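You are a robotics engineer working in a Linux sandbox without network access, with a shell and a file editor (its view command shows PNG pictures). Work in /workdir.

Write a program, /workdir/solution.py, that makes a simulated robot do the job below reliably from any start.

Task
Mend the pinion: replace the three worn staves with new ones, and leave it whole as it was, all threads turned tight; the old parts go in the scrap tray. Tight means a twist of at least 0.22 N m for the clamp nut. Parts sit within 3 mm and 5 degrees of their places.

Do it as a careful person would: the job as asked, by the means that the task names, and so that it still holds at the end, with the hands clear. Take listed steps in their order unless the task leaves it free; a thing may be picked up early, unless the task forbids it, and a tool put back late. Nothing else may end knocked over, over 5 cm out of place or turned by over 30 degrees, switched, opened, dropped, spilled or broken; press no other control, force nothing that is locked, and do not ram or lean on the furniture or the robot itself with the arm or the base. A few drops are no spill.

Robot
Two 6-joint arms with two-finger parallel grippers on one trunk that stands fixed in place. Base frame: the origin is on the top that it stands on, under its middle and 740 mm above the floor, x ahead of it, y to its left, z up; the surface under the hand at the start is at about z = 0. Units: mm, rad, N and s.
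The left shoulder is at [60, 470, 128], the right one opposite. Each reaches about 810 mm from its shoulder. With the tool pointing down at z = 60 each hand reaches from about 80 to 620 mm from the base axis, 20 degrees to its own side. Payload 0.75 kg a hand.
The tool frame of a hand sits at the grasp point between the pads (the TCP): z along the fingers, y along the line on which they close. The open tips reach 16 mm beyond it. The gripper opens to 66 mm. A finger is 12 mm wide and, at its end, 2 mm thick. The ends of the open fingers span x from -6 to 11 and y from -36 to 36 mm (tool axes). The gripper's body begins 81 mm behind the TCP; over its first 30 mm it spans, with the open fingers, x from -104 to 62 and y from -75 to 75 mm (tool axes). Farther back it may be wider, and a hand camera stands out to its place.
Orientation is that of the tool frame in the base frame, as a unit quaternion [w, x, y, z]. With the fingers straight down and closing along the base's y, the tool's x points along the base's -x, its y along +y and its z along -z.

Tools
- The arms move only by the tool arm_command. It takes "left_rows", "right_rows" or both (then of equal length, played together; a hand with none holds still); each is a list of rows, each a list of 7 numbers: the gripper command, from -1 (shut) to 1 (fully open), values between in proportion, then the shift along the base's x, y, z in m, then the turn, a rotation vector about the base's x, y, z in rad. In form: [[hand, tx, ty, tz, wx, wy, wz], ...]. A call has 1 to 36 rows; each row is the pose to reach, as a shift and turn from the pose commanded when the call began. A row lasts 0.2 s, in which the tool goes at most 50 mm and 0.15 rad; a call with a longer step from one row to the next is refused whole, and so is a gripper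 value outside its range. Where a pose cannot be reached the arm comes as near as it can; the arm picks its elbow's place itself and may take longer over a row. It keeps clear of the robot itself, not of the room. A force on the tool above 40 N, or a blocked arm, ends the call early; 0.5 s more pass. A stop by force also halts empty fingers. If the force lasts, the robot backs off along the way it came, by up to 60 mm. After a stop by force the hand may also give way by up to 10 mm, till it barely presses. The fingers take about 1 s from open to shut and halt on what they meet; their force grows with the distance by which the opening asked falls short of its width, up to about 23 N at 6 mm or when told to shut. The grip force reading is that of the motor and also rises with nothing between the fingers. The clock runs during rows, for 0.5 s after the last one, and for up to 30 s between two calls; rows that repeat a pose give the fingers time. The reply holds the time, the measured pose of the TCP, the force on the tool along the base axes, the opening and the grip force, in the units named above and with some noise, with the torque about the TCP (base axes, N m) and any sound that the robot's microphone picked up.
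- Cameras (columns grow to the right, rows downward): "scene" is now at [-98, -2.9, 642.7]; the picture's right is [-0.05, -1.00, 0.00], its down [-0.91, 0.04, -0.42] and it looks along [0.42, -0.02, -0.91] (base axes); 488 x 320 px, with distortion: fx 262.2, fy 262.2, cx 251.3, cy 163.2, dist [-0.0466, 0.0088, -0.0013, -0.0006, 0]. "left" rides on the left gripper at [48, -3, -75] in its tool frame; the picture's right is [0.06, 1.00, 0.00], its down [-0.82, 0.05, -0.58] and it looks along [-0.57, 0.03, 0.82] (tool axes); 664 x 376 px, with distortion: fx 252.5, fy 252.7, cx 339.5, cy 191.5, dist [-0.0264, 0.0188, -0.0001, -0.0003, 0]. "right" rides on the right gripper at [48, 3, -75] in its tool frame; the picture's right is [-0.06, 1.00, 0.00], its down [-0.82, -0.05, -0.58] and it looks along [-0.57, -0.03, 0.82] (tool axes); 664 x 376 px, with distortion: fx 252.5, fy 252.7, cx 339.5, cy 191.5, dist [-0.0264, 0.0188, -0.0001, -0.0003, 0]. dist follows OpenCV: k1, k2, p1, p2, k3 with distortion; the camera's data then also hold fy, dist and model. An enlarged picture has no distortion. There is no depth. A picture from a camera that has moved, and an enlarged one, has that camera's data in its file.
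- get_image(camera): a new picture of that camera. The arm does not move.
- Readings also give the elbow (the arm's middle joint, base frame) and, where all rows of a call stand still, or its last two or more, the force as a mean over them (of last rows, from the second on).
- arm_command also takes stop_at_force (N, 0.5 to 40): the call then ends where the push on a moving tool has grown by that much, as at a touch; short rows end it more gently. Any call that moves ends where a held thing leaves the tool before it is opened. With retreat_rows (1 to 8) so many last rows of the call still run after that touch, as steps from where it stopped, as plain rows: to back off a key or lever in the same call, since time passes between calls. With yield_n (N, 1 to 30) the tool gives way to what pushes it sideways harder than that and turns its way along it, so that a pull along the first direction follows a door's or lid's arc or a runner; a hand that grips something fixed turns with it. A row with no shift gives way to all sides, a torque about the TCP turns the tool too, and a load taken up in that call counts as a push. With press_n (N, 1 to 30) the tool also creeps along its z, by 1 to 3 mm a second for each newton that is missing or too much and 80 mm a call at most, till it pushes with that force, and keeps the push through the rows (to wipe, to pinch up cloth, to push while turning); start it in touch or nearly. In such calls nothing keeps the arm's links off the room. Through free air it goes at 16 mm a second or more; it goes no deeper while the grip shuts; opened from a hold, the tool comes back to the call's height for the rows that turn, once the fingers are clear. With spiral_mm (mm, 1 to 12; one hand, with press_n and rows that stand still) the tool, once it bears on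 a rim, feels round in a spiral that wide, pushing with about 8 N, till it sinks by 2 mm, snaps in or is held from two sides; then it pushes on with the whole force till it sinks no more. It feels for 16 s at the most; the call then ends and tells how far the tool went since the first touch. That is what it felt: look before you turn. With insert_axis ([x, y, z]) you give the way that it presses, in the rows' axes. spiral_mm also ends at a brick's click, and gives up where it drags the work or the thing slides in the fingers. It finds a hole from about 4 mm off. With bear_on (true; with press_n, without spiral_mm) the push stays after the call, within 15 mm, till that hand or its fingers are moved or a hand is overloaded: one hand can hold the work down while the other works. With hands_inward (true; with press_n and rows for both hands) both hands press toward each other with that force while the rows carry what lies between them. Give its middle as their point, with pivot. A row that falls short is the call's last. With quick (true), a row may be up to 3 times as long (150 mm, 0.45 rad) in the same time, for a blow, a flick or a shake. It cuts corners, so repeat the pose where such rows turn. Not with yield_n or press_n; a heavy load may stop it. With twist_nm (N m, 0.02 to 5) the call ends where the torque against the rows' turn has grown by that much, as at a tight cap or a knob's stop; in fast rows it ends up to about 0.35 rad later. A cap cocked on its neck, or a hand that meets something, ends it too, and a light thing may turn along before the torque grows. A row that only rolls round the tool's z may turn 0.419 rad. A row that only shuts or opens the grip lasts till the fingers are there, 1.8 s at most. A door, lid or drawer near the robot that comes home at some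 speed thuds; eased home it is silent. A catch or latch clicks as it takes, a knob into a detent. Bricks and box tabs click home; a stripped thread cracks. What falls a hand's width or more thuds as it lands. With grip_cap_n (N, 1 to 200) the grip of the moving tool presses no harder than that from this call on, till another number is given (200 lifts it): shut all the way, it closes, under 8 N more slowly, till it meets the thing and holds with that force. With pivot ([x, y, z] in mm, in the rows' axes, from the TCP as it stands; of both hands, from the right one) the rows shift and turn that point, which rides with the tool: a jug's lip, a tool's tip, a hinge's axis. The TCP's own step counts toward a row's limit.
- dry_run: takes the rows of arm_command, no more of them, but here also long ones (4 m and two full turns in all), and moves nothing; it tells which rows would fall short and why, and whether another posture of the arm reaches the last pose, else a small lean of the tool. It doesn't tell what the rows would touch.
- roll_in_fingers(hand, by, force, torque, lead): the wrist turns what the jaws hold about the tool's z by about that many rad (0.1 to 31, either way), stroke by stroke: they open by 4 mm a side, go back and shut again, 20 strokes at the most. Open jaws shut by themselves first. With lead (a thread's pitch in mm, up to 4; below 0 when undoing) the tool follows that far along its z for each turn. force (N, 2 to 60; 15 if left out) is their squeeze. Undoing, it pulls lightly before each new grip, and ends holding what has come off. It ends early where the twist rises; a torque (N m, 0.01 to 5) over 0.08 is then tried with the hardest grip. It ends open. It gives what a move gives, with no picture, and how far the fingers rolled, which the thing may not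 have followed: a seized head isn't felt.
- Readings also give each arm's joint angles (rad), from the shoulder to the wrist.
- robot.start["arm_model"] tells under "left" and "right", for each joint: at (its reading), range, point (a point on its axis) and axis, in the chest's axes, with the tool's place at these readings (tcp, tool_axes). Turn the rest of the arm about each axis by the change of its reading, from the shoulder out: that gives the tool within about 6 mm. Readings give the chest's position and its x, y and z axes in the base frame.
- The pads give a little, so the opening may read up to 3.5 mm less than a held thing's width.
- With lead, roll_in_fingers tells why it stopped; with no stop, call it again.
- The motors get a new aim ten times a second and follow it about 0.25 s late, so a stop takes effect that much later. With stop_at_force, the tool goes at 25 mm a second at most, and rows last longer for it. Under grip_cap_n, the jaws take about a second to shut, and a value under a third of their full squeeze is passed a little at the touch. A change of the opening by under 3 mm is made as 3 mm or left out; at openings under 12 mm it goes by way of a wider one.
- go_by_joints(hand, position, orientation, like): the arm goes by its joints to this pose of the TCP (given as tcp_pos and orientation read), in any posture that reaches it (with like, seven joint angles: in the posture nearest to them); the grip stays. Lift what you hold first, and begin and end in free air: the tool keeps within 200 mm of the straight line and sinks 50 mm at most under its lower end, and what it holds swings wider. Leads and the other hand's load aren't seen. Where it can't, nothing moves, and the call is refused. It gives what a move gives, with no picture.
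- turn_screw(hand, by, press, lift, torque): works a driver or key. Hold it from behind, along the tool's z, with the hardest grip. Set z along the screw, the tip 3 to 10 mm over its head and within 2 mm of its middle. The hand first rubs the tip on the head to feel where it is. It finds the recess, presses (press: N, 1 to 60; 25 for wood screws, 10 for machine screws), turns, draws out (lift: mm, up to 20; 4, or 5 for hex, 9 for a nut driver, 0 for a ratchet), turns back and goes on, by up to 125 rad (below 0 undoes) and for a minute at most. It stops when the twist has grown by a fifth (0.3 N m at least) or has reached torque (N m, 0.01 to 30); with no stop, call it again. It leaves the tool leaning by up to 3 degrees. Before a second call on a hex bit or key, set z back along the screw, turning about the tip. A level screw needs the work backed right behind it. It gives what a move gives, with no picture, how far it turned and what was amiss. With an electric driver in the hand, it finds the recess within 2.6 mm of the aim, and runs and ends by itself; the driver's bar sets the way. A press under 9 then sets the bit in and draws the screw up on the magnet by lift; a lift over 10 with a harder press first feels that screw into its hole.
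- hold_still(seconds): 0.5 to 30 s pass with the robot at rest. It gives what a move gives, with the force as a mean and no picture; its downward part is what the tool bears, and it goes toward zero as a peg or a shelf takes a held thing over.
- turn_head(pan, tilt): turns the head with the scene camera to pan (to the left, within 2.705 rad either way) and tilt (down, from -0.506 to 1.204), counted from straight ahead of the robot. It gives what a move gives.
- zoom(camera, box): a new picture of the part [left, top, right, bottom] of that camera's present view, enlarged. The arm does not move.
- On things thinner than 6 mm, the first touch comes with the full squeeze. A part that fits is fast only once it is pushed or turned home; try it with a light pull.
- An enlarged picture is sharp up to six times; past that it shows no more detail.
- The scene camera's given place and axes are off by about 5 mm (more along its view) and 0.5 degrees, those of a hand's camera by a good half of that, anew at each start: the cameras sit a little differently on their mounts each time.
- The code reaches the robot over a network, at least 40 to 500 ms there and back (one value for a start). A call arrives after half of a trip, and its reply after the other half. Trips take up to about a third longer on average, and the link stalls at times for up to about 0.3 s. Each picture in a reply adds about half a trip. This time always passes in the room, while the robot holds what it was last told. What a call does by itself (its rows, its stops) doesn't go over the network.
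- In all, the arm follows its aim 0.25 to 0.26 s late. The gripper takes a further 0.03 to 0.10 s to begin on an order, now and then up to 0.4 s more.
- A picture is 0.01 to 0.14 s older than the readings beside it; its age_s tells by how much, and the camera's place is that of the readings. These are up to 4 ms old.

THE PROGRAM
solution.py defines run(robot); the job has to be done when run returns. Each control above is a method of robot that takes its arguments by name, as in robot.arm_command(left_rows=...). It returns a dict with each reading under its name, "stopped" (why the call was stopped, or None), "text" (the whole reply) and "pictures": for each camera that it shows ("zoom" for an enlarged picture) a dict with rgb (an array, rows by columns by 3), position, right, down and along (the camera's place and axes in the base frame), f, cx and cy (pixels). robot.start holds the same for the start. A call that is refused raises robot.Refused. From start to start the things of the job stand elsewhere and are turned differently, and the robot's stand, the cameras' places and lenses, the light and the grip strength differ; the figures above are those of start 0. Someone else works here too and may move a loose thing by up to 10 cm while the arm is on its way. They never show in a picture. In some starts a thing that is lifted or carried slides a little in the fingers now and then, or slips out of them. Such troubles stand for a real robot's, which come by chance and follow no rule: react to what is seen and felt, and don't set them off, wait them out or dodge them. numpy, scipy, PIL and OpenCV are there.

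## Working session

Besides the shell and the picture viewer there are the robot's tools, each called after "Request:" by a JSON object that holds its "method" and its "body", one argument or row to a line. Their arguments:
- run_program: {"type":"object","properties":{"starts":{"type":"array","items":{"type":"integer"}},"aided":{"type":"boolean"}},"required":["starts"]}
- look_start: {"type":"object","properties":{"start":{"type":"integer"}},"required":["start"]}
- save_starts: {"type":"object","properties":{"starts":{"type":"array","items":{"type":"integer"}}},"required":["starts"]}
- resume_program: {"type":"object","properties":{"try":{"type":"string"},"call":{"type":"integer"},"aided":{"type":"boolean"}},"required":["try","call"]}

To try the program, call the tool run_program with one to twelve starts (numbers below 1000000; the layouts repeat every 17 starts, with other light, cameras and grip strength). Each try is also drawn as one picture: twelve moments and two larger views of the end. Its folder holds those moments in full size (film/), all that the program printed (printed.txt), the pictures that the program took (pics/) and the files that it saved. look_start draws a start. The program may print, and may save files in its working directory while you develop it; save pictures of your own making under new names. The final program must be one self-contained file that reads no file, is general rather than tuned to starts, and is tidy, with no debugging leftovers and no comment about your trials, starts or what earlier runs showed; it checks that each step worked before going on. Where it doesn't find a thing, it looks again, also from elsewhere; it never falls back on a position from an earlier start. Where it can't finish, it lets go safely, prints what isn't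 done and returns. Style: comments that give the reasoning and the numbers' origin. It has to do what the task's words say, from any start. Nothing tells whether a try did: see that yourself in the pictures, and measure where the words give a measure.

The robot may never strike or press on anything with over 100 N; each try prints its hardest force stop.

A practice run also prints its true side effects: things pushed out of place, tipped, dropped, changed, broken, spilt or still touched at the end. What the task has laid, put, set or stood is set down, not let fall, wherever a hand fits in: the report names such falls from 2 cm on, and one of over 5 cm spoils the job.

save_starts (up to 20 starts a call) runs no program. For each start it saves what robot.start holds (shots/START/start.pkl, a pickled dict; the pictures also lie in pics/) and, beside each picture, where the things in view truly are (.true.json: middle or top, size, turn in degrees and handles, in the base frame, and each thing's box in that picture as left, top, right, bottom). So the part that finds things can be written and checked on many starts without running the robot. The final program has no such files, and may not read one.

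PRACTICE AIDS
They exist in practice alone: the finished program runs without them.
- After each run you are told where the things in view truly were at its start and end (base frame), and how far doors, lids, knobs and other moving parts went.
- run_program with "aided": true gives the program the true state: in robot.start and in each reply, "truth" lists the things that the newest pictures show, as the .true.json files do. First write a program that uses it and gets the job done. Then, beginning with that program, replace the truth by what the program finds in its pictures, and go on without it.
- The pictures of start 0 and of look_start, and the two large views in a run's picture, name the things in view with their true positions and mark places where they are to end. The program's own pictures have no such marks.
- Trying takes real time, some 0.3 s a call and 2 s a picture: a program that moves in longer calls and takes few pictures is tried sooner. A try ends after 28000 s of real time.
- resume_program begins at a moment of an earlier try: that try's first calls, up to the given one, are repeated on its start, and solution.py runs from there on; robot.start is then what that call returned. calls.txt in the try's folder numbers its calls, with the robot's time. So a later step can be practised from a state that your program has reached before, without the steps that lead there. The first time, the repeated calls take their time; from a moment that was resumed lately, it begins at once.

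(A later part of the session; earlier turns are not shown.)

```bash
cd /workdir; ls; ls dev dev/src; wc -l dev/src/*
```

```text
dev
mont.py
pics
runs
shots
solution.py
start0
dev:
a1.py
a2.py
a3.py
a4.py
a5.py
a6.py
a7.py
build.py
debug.py
e1.py
e2.py
e3.py
e4.py
e5.py
ed.py
lib0.py
lib1.py
m1.py
poses.pkl
sol.py
src
src_022
t1.py
t2.py
t3.py
t4.py
t5.py
t6.py
t7.py
t8.py
vis0.py
vw.py
x1.py
x2.py
x3.py
x4.py
x5.py
x6.py
x7.py
x8.py
y1.py
y2.py
y3.py
y4.py
y5.py

dev/src:
00_head.py
10_view.py
20_parts.py
25_room.py
30_arm.py
40_bench.py
50_clamp.py
60_staves.py
70_job.py
   82 dev/src/00_head.py
  336 dev/src/10_view.py
  119 dev/src/20_parts.py
   60 dev/src/25_room.py
  377 dev/src/30_arm.py
  152 dev/src/40_bench.py
  234 dev/src/50_clamp.py
  177 dev/src/60_staves.py
   58 dev/src/70_job.py
 1595 total
```

```bash
cd /workdir; cat dev/src/00_head.py dev/src/10_view.py dev/src/20_parts.py
```

```text
"""Mend the lantern pinion: nut off, top disc off, three worn staves out, three new ones in, disc and nut back.

Units are mm and rad, in the base frame. The arms read their pose some degrees wrong and stick in their joints, so
each arm is first calibrated against the top disc's holes, and each fit is made from a close look with a hand camera.
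"""
import copy

import cv2
import numpy as np
from scipy import ndimage
from scipy.optimize import least_squares
from scipy.spatial import ConvexHull
from scipy.spatial.transform import Rotation

X, Y, Z = np.eye(3)
DOWN = np.diag([-1.0, 1.0, -1.0])       # the tool's axes with the fingers straight down


class Trouble(Exception):
    """A step that could not be made to work; its text says why."""


class Mishap(Trouble):
    """One try at a step went wrong; the step may be tried again."""


def unit(v):
    v = np.asarray(v, float)
    return v / np.maximum(np.linalg.norm(v, axis=-1, keepdims=True), 1e-12)


def turn(rotvec):
    return Rotation.from_rotvec(rotvec).as_matrix()


def rotvec(matrix):
    return Rotation.from_matrix(matrix).as_rotvec()


def heading(angle):
    return np.array([np.cos(angle), np.sin(angle), 0.0])


def bearing(v):
    return np.arctan2(v[1], v[0])


def wrap(angle, period=2 * np.pi):
    return (angle + period / 2) % period - period / 2


def at_height(point, z):
    return np.array([point[0], point[1], z], float)


def gap(a, b):
    """Distance between two points, seen from above."""
    return np.hypot(a[0] - b[0], a[1] - b[1])


def hand_axes(side, lean=0.0):
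    """Tool axes with the camera's side (tool x) toward the bearing `side`, the wrist leaning that way by `lean`."""
    return turn(Z * (side + np.pi)) @ turn(-Y * lean) @ DOWN


def with_point_at(place, rot, point):
    """The tool's pose with axes `rot` that brings `point` (tool frame) to `place`."""
    return place - rot @ point, rot


def yaw_of(rot):
    return bearing(rot[:, 0])


def tilt_of(rot):
    return np.arccos(np.clip(rot[2, 2], -1, 1))


def upright(axis):
    """The least rotation that turns `axis` into the vertical."""
    cross = np.cross(unit(axis), Z)
    return turn(unit(cross) * np.arctan2(np.linalg.norm(cross), unit(axis)[2]))


# ---------------------------------------------------------------------------------------------------------------
# Pictures, and fitting outlines to them

RED = np.array([1.0, 0.0, 0.0])         # wood against iron, holes and fingers differs most in red
GREY = np.array([-1.0, 0.5, 0.5])       # steel against wood; a shadow, which dims all colours alike, gives none
ANY = np.zeros(3)                       # for edges whose colours depend on the light or on what lies behind
ORIGIN, LEVEL = np.zeros(3), np.eye(3)
SEEN = 0.5                              # the share of an outline that must show: 0.7 or more does, by chance under 0.4


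class View:
    """A picture with its camera's place `eye` and axes `rot` (columns: right, down, along)."""

    def __init__(self, picture):
        self.rgb = picture['rgb'].astype(np.float32)
        self.soft = cv2.GaussianBlur(self.rgb, (0, 0), 0.8) + 8    # the 8 keeps grain in the dark from counting
        self.eye = np.array(picture['position'], float)
        self.rot = Rotation.from_matrix(np.array([picture[k] for k in ('right', 'down', 'along')]).T).as_matrix()
        self.focal = np.array([picture['f'], picture.get('fy', picture['f'])], float)
        self.centre = np.array([picture['cx'], picture['cy']], float)
        self.dist = np.array(picture.get('dist', np.zeros(5)), float)
        self.clear = np.ones(self.rgb.shape[:2], np.float32)       # 0 where something known is in the way
        self.clear[:3] = self.clear[-3:] = self.clear[:, :3] = self.clear[:, -3:] = 0

    def placed(self, eye, rot):
        view = copy.copy(self)
        view.eye, view.rot = eye, rot
        return view

    def pixels(self, points):
        p = (np.asarray(points, float) - self.eye) @ self.rot
        depth = np.maximum(p[..., 2], 1e-3)
        x, y = p[..., 0] / depth, p[..., 1] / depth
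        k1, k2, p1, p2, k3 = self.dist
        r = np.minimum(x * x + y * y, 4.0)      # the lens formula only holds within the picture
        g = 1 + k1 * r + k2 * r * r + k3 * r ** 3
        bent = [x * g + 2 * p1 * x * y + p2 * (r + 2 * x * x), y * g + p1 * (r + 2 * y * y) + 2 * p2 * x * y]
        return np.stack(bent, -1) * self.focal + self.centre

    def ray(self, pixel):
        lens = np.array([[self.focal[0], 0, self.centre[0]], [0, self.focal[1], self.centre[1]], [0, 0, 1]])
        x, y = cv2.undistortPoints(np.array([[pixel]], float), lens, self.dist)[0, 0]
        return unit(self.rot @ [x, y, 1.0])

    def on_level(self, pixel, z):
        ray = self.ray(pixel)
        return self.eye + ray * (z - self.eye[2]) / ray[2]

    def scale(self, point):
        """Pixels to the mm at that point."""
        return self.focal[0] / ((point - self.eye) @ self.rot[:, 2])

    def box(self, point, zoom):
        """The part of this picture to ask for, to have it enlarged about a point."""
        size = np.array(self.rgb.shape[1::-1])
        half = np.round(size / zoom / 2)
        middle = np.clip(np.round(self.pixels(point)), half, size - half)
        return [int(v) for v in (*(middle - half), *(middle + half))]

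    def hide(self, points, margin=0.0):
        """Mark the convex body with these corners, grown by `margin` pixels, as in the way."""
        hull = cv2.convexHull(np.clip(self.pixels(points), -2e4, 2e4).astype(np.int32))
        cv2.fillConvexPoly(self.clear, hull, 0)
        if margin >= 1:
            cv2.polylines(self.clear, [hull], True, 0, int(2 * margin))

    def colours(self, points):
        """The colours at those of the points that are in sight."""
        uv = self.pixels(points)
        return sample(self.soft, uv)[sample(self.clear, uv) > 0.5]


def sample(image, uv):
    """Bilinear look-up at the pixels uv[..., (column, row)]."""
    rows, columns = image.shape[:2]
    u, v = np.clip(uv[..., 0], 0, columns - 1.001), np.clip(uv[..., 1], 0, rows - 1.001)
    i, j = v.astype(int), u.astype(int)
    a, b = v - i, u - j
    if image.ndim == 3:
        a, b = a[..., None], b[..., None]
    return (1 - a) * ((1 - b) * image[i, j] + b * image[i, j + 1]) + \
        a * ((1 - b) * image[i + 1, j] + b * image[i + 1, j + 1])


# An outline is an array with a row for each edge point: its place, the edge's direction, the direction across the
# edge, and the colour that fades in that direction (zero where any change of colour is to count).

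def outline(points, along, across, colour):
    points = np.asarray(points, float)
    parts = [np.broadcast_to(part, points.shape) for part in (points, along, across, colour)]
    return np.stack(parts, 1)


def line_edge(a, b, across, colour, count):
    a, b = np.array(a, float), np.array(b, float)
    return outline(a + (b - a) * ((np.arange(count) + 0.5) / count)[:, None], unit(b - a), across, colour)


def arc_edge(centre, radius, colour, count, middle=0.0, span=2 * np.pi):
    """A level arc about the bearing `middle`; the colour fades outward."""
    angle = middle + span * ((np.arange(count) + 0.5) / count - 0.5)
    out = np.stack([np.cos(angle), np.sin(angle), 0 * angle], 1)
    return outline(np.array(centre, float) + radius * out, np.cross(Z, out), out, colour)


def side_edges(foot, radius, low, high, eye, colour, count):
    """The two lines that bound an upright cylinder as seen from `eye`."""
    toward, spread = bearing(eye - foot), np.arccos(min(radius / max(gap(eye, foot), 1e-6), 1.0))
    outs = heading(toward + spread), heading(toward - spread)
    return np.vstack([line_edge(at_height(foot + radius * o, low), at_height(foot + radius * o, high), o, colour, count)
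                      for o in outs])


def behind_posts(points, eye, posts):
    """Which points are hidden from `eye` by upright cylinders (foot, radius, low, high)."""
    hidden = np.zeros(len(points), bool)
    ray = eye - points
    flat = np.maximum(np.sum(ray[:, :2] ** 2, 1), 1e-9)
    for foot, radius, low, high in posts:
        nearest = np.sum((foot - points)[:, :2] * ray[:, :2], 1) / flat
        miss = np.sum((points + nearest[:, None] * ray - foot)[:, :2] ** 2, 1)
        half = np.sqrt(np.maximum(radius ** 2 - miss, 0) / flat)
        first, last = np.maximum(nearest - half, 0), np.minimum(nearest + half, 1)
        heights = points[:, 2:] + ray[:, 2:] * np.stack([first, last], 1)
        hidden |= (last > first) & (heights.max(1) > low) & (heights.min(1) < high)
    return hidden


class Solid:
    """A convex body given by its corners, with an edge point for every 1.5 mm."""

    def __init__(self, corners):
        hull = ConvexHull(corners)
        self.planes, edges, faces = np.unique(hull.equations.round(6), axis=0), [], []
        for i, neighbours in enumerate(hull.neighbors):
            for j in neighbours[neighbours > i]:
                a, b = hull.points[np.intersect1d(hull.simplices[i], hull.simplices[j])]
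                normals = hull.equations[[i, j], :3]
                if normals[0] @ normals[1] < 0.999:
                    edges.append(line_edge(a, b, normals.sum(0), ANY, int(np.ceil(np.linalg.norm(b - a) / 1.5))))
                    faces += [normals] * len(edges[-1])
        self.edges, self.faces = np.vstack(edges), np.array(faces)

    def shown(self, eye):
        """Its silhouette and those creases that face the eye."""
        facing = np.sum(self.faces * (eye - self.edges[:, :1]), 2) > 0
        sharp = np.sum(self.faces[:, 0] * self.faces[:, 1], 1) < 0.85
        return self.edges[facing.any(1) & (sharp | ~facing.all(1))]

    def hides(self, points, eye):
        height = points @ self.planes[:, :3].T + self.planes[:, 3] + 0.2      # 0.2 spares its own edges
        rate = (eye - points) @ self.planes[:, :3].T + 1e-9
        crossing = -height / rate
        return np.where(rate < 0, crossing, 0).max(1).clip(0) < np.where(rate > 0, crossing, 1).min(1)


def in_picture(view, edges):
    """The pixels of an outline, and the unit steps across it."""
    uv = view.pixels(edges[:, 0])
    along = view.pixels(edges[:, 0] + 0.05 * edges[:, 1]) - uv
    across = unit(np.stack([along[:, 1], -along[:, 0]], 1))
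    facing = np.sum((view.pixels(edges[:, 0] + 0.05 * edges[:, 2]) - uv) * across, 1)
    return uv, across * np.where(facing < 0, -1, 1)[:, None]


def contrast(inner, outer, level, colour):
    """How much the colour changes from inner to outer, as a share of `level`."""
    change = (inner - outer) / level
    return np.where(np.any(colour != 0, -1), np.sum(change * colour, -1), np.sqrt(np.mean(change ** 2, -1)))


def nearest_edges(view, uv, across, colour, reach):
    """For each point, how far across the outline the picture's edge lies, and how strong it is."""
    steps = np.arange(-reach - 1.5, reach + 1.6, 0.5)
    strip = sample(view.soft, uv[:, None] + steps[:, None] * across[:, None])
    slope = contrast(strip[:, :-2], strip[:, 2:], strip.mean(1, keepdims=True), colour[:, None])
    steps = steps[1:-1]
    k = np.argmax((slope * np.exp(-0.5 * (steps / reach) ** 2))[:, 1:-1], 1) + 1
    before, peak, after = (slope[np.arange(len(k)), k + i] for i in (-1, 0, 1))
    between = np.clip(0.5 * (before - after) / np.minimum(before - 2 * peak + after, -1e-9), -1, 1)
    return steps[k] + 0.5 * between, np.where(np.abs(between) < 1, peak, 0)


class Fit:
    """The pose (`pos`, `rot`) of a thing, fitted so that its outline lies on the edges in a view.

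    shape(eye) gives the outline in the thing's own frame as seen from `eye`, and which of its points are hidden.
    `doubt` is how far the first guess may be off (three shifts, three turns), and `reach` how far edges are sought.
    Afterwards `share` is the part of the outline in sight that found its edge, and `count` the number of its points.
    """

    def __init__(self, view, shape, pos, rot, doubt, reach):
        doubt = np.array(doubt, float)
        self.pos, self.rot = pos, rot
        # Pixels within which an edge counts as met: the outlines are only true to some 0.3 mm.
        near = max(0.9, 0.3 * view.scale(self.pos))
        for stage in (1.0, 0.6, 0.35, 0.2, 0.0, 0.0):
            width = max(2 * near, stage * reach * view.scale(self.pos))
            rows, offsets, found = self.measure(view, shape, width)
            rows = rows * doubt
            away = np.r_[self.pos - pos, rotvec(self.rot @ rot.T)] / doubt
            step = np.zeros(6)
            for narrow in (2, 3, 4, 6):     # ever less weight for edges that belong to something else
                # Edges are good to 0.15 px, but neighbours err alike, so each is counted as 0.5 px.
                weights = found / (1 + ((offsets - rows @ step) * narrow / width) ** 2) ** 2 / 0.5 ** 2
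                normal = (rows.T * weights) @ rows + np.eye(6)
                step = np.linalg.solve(normal, (rows.T * weights) @ offsets - away)
            self.pos, self.rot = self.pos + (step * doubt)[:3], turn((step * doubt)[3:]) @ self.rot
        self.count = int(np.sum(found & (np.abs(offsets - rows @ step) < near)))
        self.share = self.count / max(len(found), 1)

    def measure(self, view, shape, reach):
        edges = posed(view, shape, self.pos, self.rot)
        edges = edges[sample(view.clear, view.pixels(edges[:, 0])) > 0.5]
        uv, across = in_picture(view, edges)
        offsets, strength = nearest_edges(view, uv, across, edges[:, 3], reach)
        by_shift = np.stack([np.sum((view.pixels(edges[:, 0] + 0.01 * a) - uv) * across, 1) / 0.01
                             for a in (X, Y, Z)], 1)
        rows = np.hstack([by_shift, np.cross(edges[:, 0] - self.pos, by_shift)])
        return rows, offsets, strength > 0.02


def posed(view, shape, pos, rot):
    """The unhidden part of a shape's outline, in the view's frame."""
    edges, hidden = shape(rot.T @ (view.eye - pos))
    edges = edges[~hidden].copy()
    edges[:, :3] = edges[:, :3] @ rot.T
    edges[:, 0] += pos
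    return edges


def about(shape, point):
    """The same shape, told about another of its points."""
    def moved(eye):
        edges, hidden = shape(eye + point)
        return edges - [point, ORIGIN, ORIGIN, ORIGIN], hidden
    return moved


def edge_maps(view, colour, slack):
    """For 16 directions, how well an edge across which `colour` fades that way shows within `slack` pixels."""
    logs = np.log(view.soft)
    by_u, by_v = (cv2.Sobel(logs, -1, *order, scale=-1 / 4) for order in ((1, 0), (0, 1)))
    if colour.any():
        by_u, by_v = by_u @ colour.astype(np.float32), by_v @ colour.astype(np.float32)
    slopes = [np.float32(np.cos(a)) * by_u + np.float32(np.sin(a)) * by_v for a in np.arange(16) * np.pi / 8]
    if not colour.any():
        slopes = [np.sqrt(np.mean(slope ** 2, 2)) for slope in slopes[:8]] * 2
    spot = cv2.getStructuringElement(cv2.MORPH_ELLIPSE, (2 * int(slack) + 1,) * 2)
    # Capped, so that a few very sharp edges can't outvote many faint ones.
    maps = [np.clip(slopes[i] - 1.5 * np.abs(slopes[i - 4]), 0, 0.12) * view.clear for i in range(16)]
    return np.array([cv2.GaussianBlur(cv2.dilate(m, spot), (0, 0), slack / 2) for m in maps])


def locate(view, shape, pos, rot, doubt, reach, angles=(0.0,), axis=Z, across=(X, Y)):
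    """The best Fit of a shape that lies up to `reach` mm `across` from `pos`, turned about `axis` by one of `angles`."""
    step = max(1.5, reach / 16)
    steps = np.arange(-int(reach / step), int(reach / step) + 1) * step
    shifts = steps[:, None, None] * across[0] + steps[:, None] * across[1]
    maps, scores = {}, []
    for angle in angles:
        edges = posed(view, shape, pos, turn(angle * axis) @ rot)
        edges = edges[::1 + len(edges) // 150]
        way = np.round(bearing(in_picture(view, edges)[1].T) * 8 / np.pi).astype(int) % 16
        uv = np.clip(view.pixels(edges[:, 0] + shifts[:, :, None]) + 0.5, 0, np.array(view.clear.shape[::-1]) - 1)
        uv, score = uv.astype(int), 0
        for colour in set(map(tuple, edges[:, 3])):
            if colour not in maps:
                maps[colour] = edge_maps(view, np.array(colour), max(1.0, 0.7 * step * view.scale(pos)))
            own = np.all(edges[:, 3] == colour, 1)
            score = score + maps[colour][way[own], uv[:, :, own, 1], uv[:, :, own, 0]].sum(2) / len(edges)
        scores.append(score)
    scores = np.array(scores)
    peaks = sorted(map(tuple, np.argwhere(scores == ndimage.maximum_filter(scores, 3))), key=lambda p: -scores[p])
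    return max((Fit(view, shape, pos + shifts[i, j], turn(angles[k] * axis) @ rot, doubt, 1.5 * step)
                for k, i, j in peaks[:6]), key=lambda fit: fit.count)


class Plan:
    """A view redrawn as a map of the level `z` around `middle`, `half` mm each way, `step` mm to the cell."""

    def __init__(self, view, middle, half, z, step=2.0):
        self.step = step
        x, y = (middle[i] + np.arange(-half[i], half[i] + step / 2, step) for i in (0, 1))
        self.points = np.stack(np.broadcast_arrays(x[:, None], y, float(z)), -1)
        uv = view.pixels(self.points)
        self.known = sample(view.clear, uv) > 0.5
        self.logs = np.log(sample(view.soft, uv)).astype(np.float32)

    def unlike_wood(self):
        """0 for the bench, rising to 1 for what is grey or green. Red over green doesn't change in a shadow."""
        redness = self.logs[..., 0] - self.logs[..., 1]
        wood = np.percentile(redness[self.known], 65)       # most of any view is bench, and that is the reddest
        return np.clip((wood - redness - 0.05) / 0.25, 0, 1)

    def dark_spots(self):
        """Up to 1 for what is under 22 mm across and darker than all around it."""
        red = self.logs[..., 0]
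        return np.clip((ndimage.grey_closing(red, int(22 / self.step)) - red) / 0.3, 0, 1)

    def leave_out(self, point, radius):
        self.known &= np.linalg.norm((self.points - point)[..., :2], axis=-1) > radius

    def match(self, feature, stamp, size, angles, count=1):
        """The best places for a stamp, as (score, place, angle).

        stamp(x, y) is above 0 on the thing and below 0 around it; the score is the feature's mean on it less 1.5
        times that around it, so that a corner of something larger scores low. Unknown cells count a little against.
        """
        cells = np.arange(-int(size / self.step), int(size / self.step) + 1) * self.step
        known = self.known.astype(np.float32)
        scores = []
        for angle in angles:
            c, s = np.cos(angle), np.sin(angle)
            pattern = stamp(c * cells[:, None] + s * cells, c * cells - s * cells[:, None])
            means = []
            for part, unknown in ((pattern > 0, 0.0), (pattern < 0, 0.6)):
                kernel = (part / part.sum()).astype(np.float32)
                total, share = (cv2.filter2D(image, -1, kernel, borderType=cv2.BORDER_CONSTANT)
                                for image in (feature.astype(np.float32) * known, known))
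                means.append((total + 0.1 * unknown) / (share + 0.1))
            scores.append(means[0] - 1.5 * means[1])
        best, which = np.max(scores, 0), np.argmax(scores, 0)
        peaks = np.argwhere(best == ndimage.maximum_filter(best, int(size / self.step)))
        peaks = sorted(map(tuple, peaks), key=lambda cell: -best[cell])[:count]
        return [(best[cell], self.points[cell], angles[which[cell]]) for cell in peaks]


def block(length, width, border):
    """The stamp of an oblong thing."""
    def stamp(x, y):
        outside = np.maximum(np.abs(x) - length / 2, np.abs(y) - width / 2)
        return (outside < 0) * 1.0 - ((outside > 2) & (outside < border))
    return stamp


# ---------------------------------------------------------------------------------------------------------------
# The parts. Sizes were measured in enlarged pictures; heights named _Z are above the bench.

RING = 50.0                             # the eight staves stand on this radius
STAVE_L, STAVE_R, TENON_L, TENON_R = 96.0, 10.0, 10.0, 6.0
SEAT_Z, FOOT_Z, DISC_Z = 38.0, 28.0, 114.0          # the lower disc's face; a stave's lower tip; the top disc's underside
DISC_R, DISC_THICK, HOLE_R = 68.5, 15.0, 6.5        # a disc's wooden face, within its iron band
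HUB_R, HUB_TOP, SQUARE = 20.0, 38.0, 22.6           # the top disc's hub, from the disc's underside, and its hole
NUT_Z, STUD_Z = 152.0, 164.0            # the nut's base when it is home; the tip of the thread
PITCH = 1.75
RACK, RACK_FOOT_Z, RACK_PITCH = (180.0, 80.0), 6.0, 60.0
TRAY, TRAY_RIM_Z, TRAY_FLOOR_Z = (170.0, 130.0), 35.0, 4.0


def hole_place(k):
    return RING * heading(k * np.pi / 4)


def disc_shape(eye):
    """The top disc about the middle of its underside: its rim and its holes."""
    face = DISC_THICK * Z
    edges = np.vstack([arc_edge(face, DISC_R, RED, 120)] +
                      [arc_edge(face + hole_place(k), HOLE_R, -RED, 20) for k in range(8)])
    return edges, behind_posts(edges[:, 0], eye, [(ORIGIN, HUB_R + 1, 0, HUB_TOP + 12)])


def bare_disc_shape(eye):
    """The same without the nut, when the square hole in its hub shows as well."""
    edges, hidden = disc_shape(eye)
    sides = [line_edge(HUB_TOP * Z + SQUARE / 2 * (out - along), HUB_TOP * Z + SQUARE / 2 * (out + along), out, -RED, 14)
             for out, along in ((X, Y), (-X, Y), (Y, X), (-Y, X))]
    return np.vstack([edges] + sides), np.r_[hidden, np.zeros(4 * 14, bool)]


def blind_hole(view, pos, rot):
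    """Which of the top disc's holes doesn't show on its face; that tells one way round from the seven others."""
    def change(k):
        middle = hole_place(k) + DISC_THICK * Z
        inner, outer = (sample(view.soft, view.pixels(pos + arc_edge(middle, r, ANY, 24)[:, 0] @ rot.T))
                        for r in (HOLE_R - 1.5, HOLE_R + 2))
        return np.mean(contrast(inner, outer, (inner + outer) / 2, ANY))
    return int(np.argmin([change(k) for k in range(8)]))


def holes_stamp(x, y):
    angle = wrap(np.arctan2(y, x), np.pi / 4)
    away = np.hypot(np.hypot(x, y) * np.cos(angle) - RING, np.hypot(x, y) * np.sin(angle))
    return (away < HOLE_R - 1) * 1.0 - ((away > HOLE_R + 3) & (away < 16))


WING = [(8.3, 11.7), (17.2, 24.8), (23.5, 24.8), (26.8, 21.5), (26.8, 12.3), (16.4, 3), (8.3, 3)]   # radius, height
NUT = [Solid([r * heading(a) + z * Z for r, z in ((18, 0), (18, 3), (9.9, 12)) for a in np.arange(24) * np.pi / 12]),
       *(Solid([(s * r, y, z) for r, z in WING for y in (-2.3, 2.3)]) for s in (-1, 1))]


def nut_shape(eye):
    """The wing nut about the middle of its base, wings along x."""
    edges = np.vstack([solid.shown(eye) for solid in NUT] + [arc_edge(12 * Z, 5.8, ANY, 30)])
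    return edges, np.any([solid.hides(edges[:, 0], eye) for solid in NUT], 0)


def tray_shape(eye):
    """The straight parts of the tray's rim, about the middle of its underside."""
    edges = np.vstack([line_edge(TRAY_RIM_Z * Z + out * a / 2 - along * (b / 2 - 15),
                                 TRAY_RIM_Z * Z + out * a / 2 + along * (b / 2 - 15), out, GREY, 30)
                       for out, along, (a, b) in ((X, Y, TRAY), (-X, Y, TRAY), (Y, X, TRAY[::-1]), (-Y, X, TRAY[::-1]))])
    return edges, np.zeros(len(edges), bool)


def stave_posts(foot):
    return [(foot, STAVE_R, foot[2] + TENON_L, foot[2] + STAVE_L - TENON_L), (foot, TENON_R, foot[2], foot[2] + STAVE_L)]


def stave_edges(foot, eye):
    """An upright stave's outline, without the middle of its sides, which wear has narrowed on the old ones."""
    low, high, toward = foot[2] + TENON_L, foot[2] + STAVE_L - TENON_L, bearing(eye - foot)
    return np.vstack([side_edges(foot, STAVE_R, low, low + 20, eye, ANY, 8),
                      side_edges(foot, STAVE_R, high - 20, high, eye, ANY, 10),
                      arc_edge(at_height(foot, low + 0.3), STAVE_R - 0.1, ANY, 14, toward, 2.8),
                      arc_edge(at_height(foot, high), STAVE_R - 0.4, ANY, 14, toward, 2.8),
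                      arc_edge(at_height(foot, high - 0.3), STAVE_R - 0.2, ANY, 14, toward + np.pi, 2.8),
                      arc_edge(at_height(foot, high), TENON_R, ANY, 10, toward, 2.8),
                      side_edges(foot, TENON_R, high, high + 7, eye, ANY, 4),
                      arc_edge(at_height(foot, foot[2] + STAVE_L), 4.0, ANY, 16)])


def in_shadow_of(posts, edges, eye):
    """Which edge points the posts hide; they are taken a little thin so as to spare their own edges."""
    return behind_posts(edges[:, 0], eye, [(foot, r - 0.6, low + 0.3, high - 0.3) for foot, r, low, high in posts])


def stave_shape(eye):
    """One stave about its lower tip."""
    edges = stave_edges(ORIGIN, eye)
    return edges, in_shadow_of(stave_posts(ORIGIN), edges, eye)


def stave_corners(foot, rot):
    """Points that enclose a stave, for masking it in a picture."""
    return foot + np.vstack([arc_edge(z * Z, r + 1, ANY, 12)[:, 0] for z, r in (
        (0, TENON_R), (TENON_L, STAVE_R), (STAVE_L - TENON_L, STAVE_R), (STAVE_L, TENON_R))]) @ rot.T


def cage_posts(filled):
    """The opened pinion's staves and arbor about its foot."""
    arbor = [(ORIGIN, 14.0, 0.0, 150.0), (ORIGIN, 5.0, 0.0, STUD_Z)]
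    return arbor + [post for k in filled for post in stave_posts(hole_place(k) + FOOT_Z * Z)]


def cage_shape(filled):
    """The opened pinion about its foot: the lower disc's rim, the staves in the holes `filled`, the other holes."""
    def shape(eye):
        edges = np.vstack([arc_edge(SEAT_Z * Z, DISC_R, RED, 160)] +
                          [stave_edges(hole_place(k) + FOOT_Z * Z, eye) if k in filled else
                           arc_edge(hole_place(k) + SEAT_Z * Z, HOLE_R - 0.1, -RED, 40) for k in range(8)])
        return edges, in_shadow_of(cage_posts(filled), edges, eye)
    return shape
```

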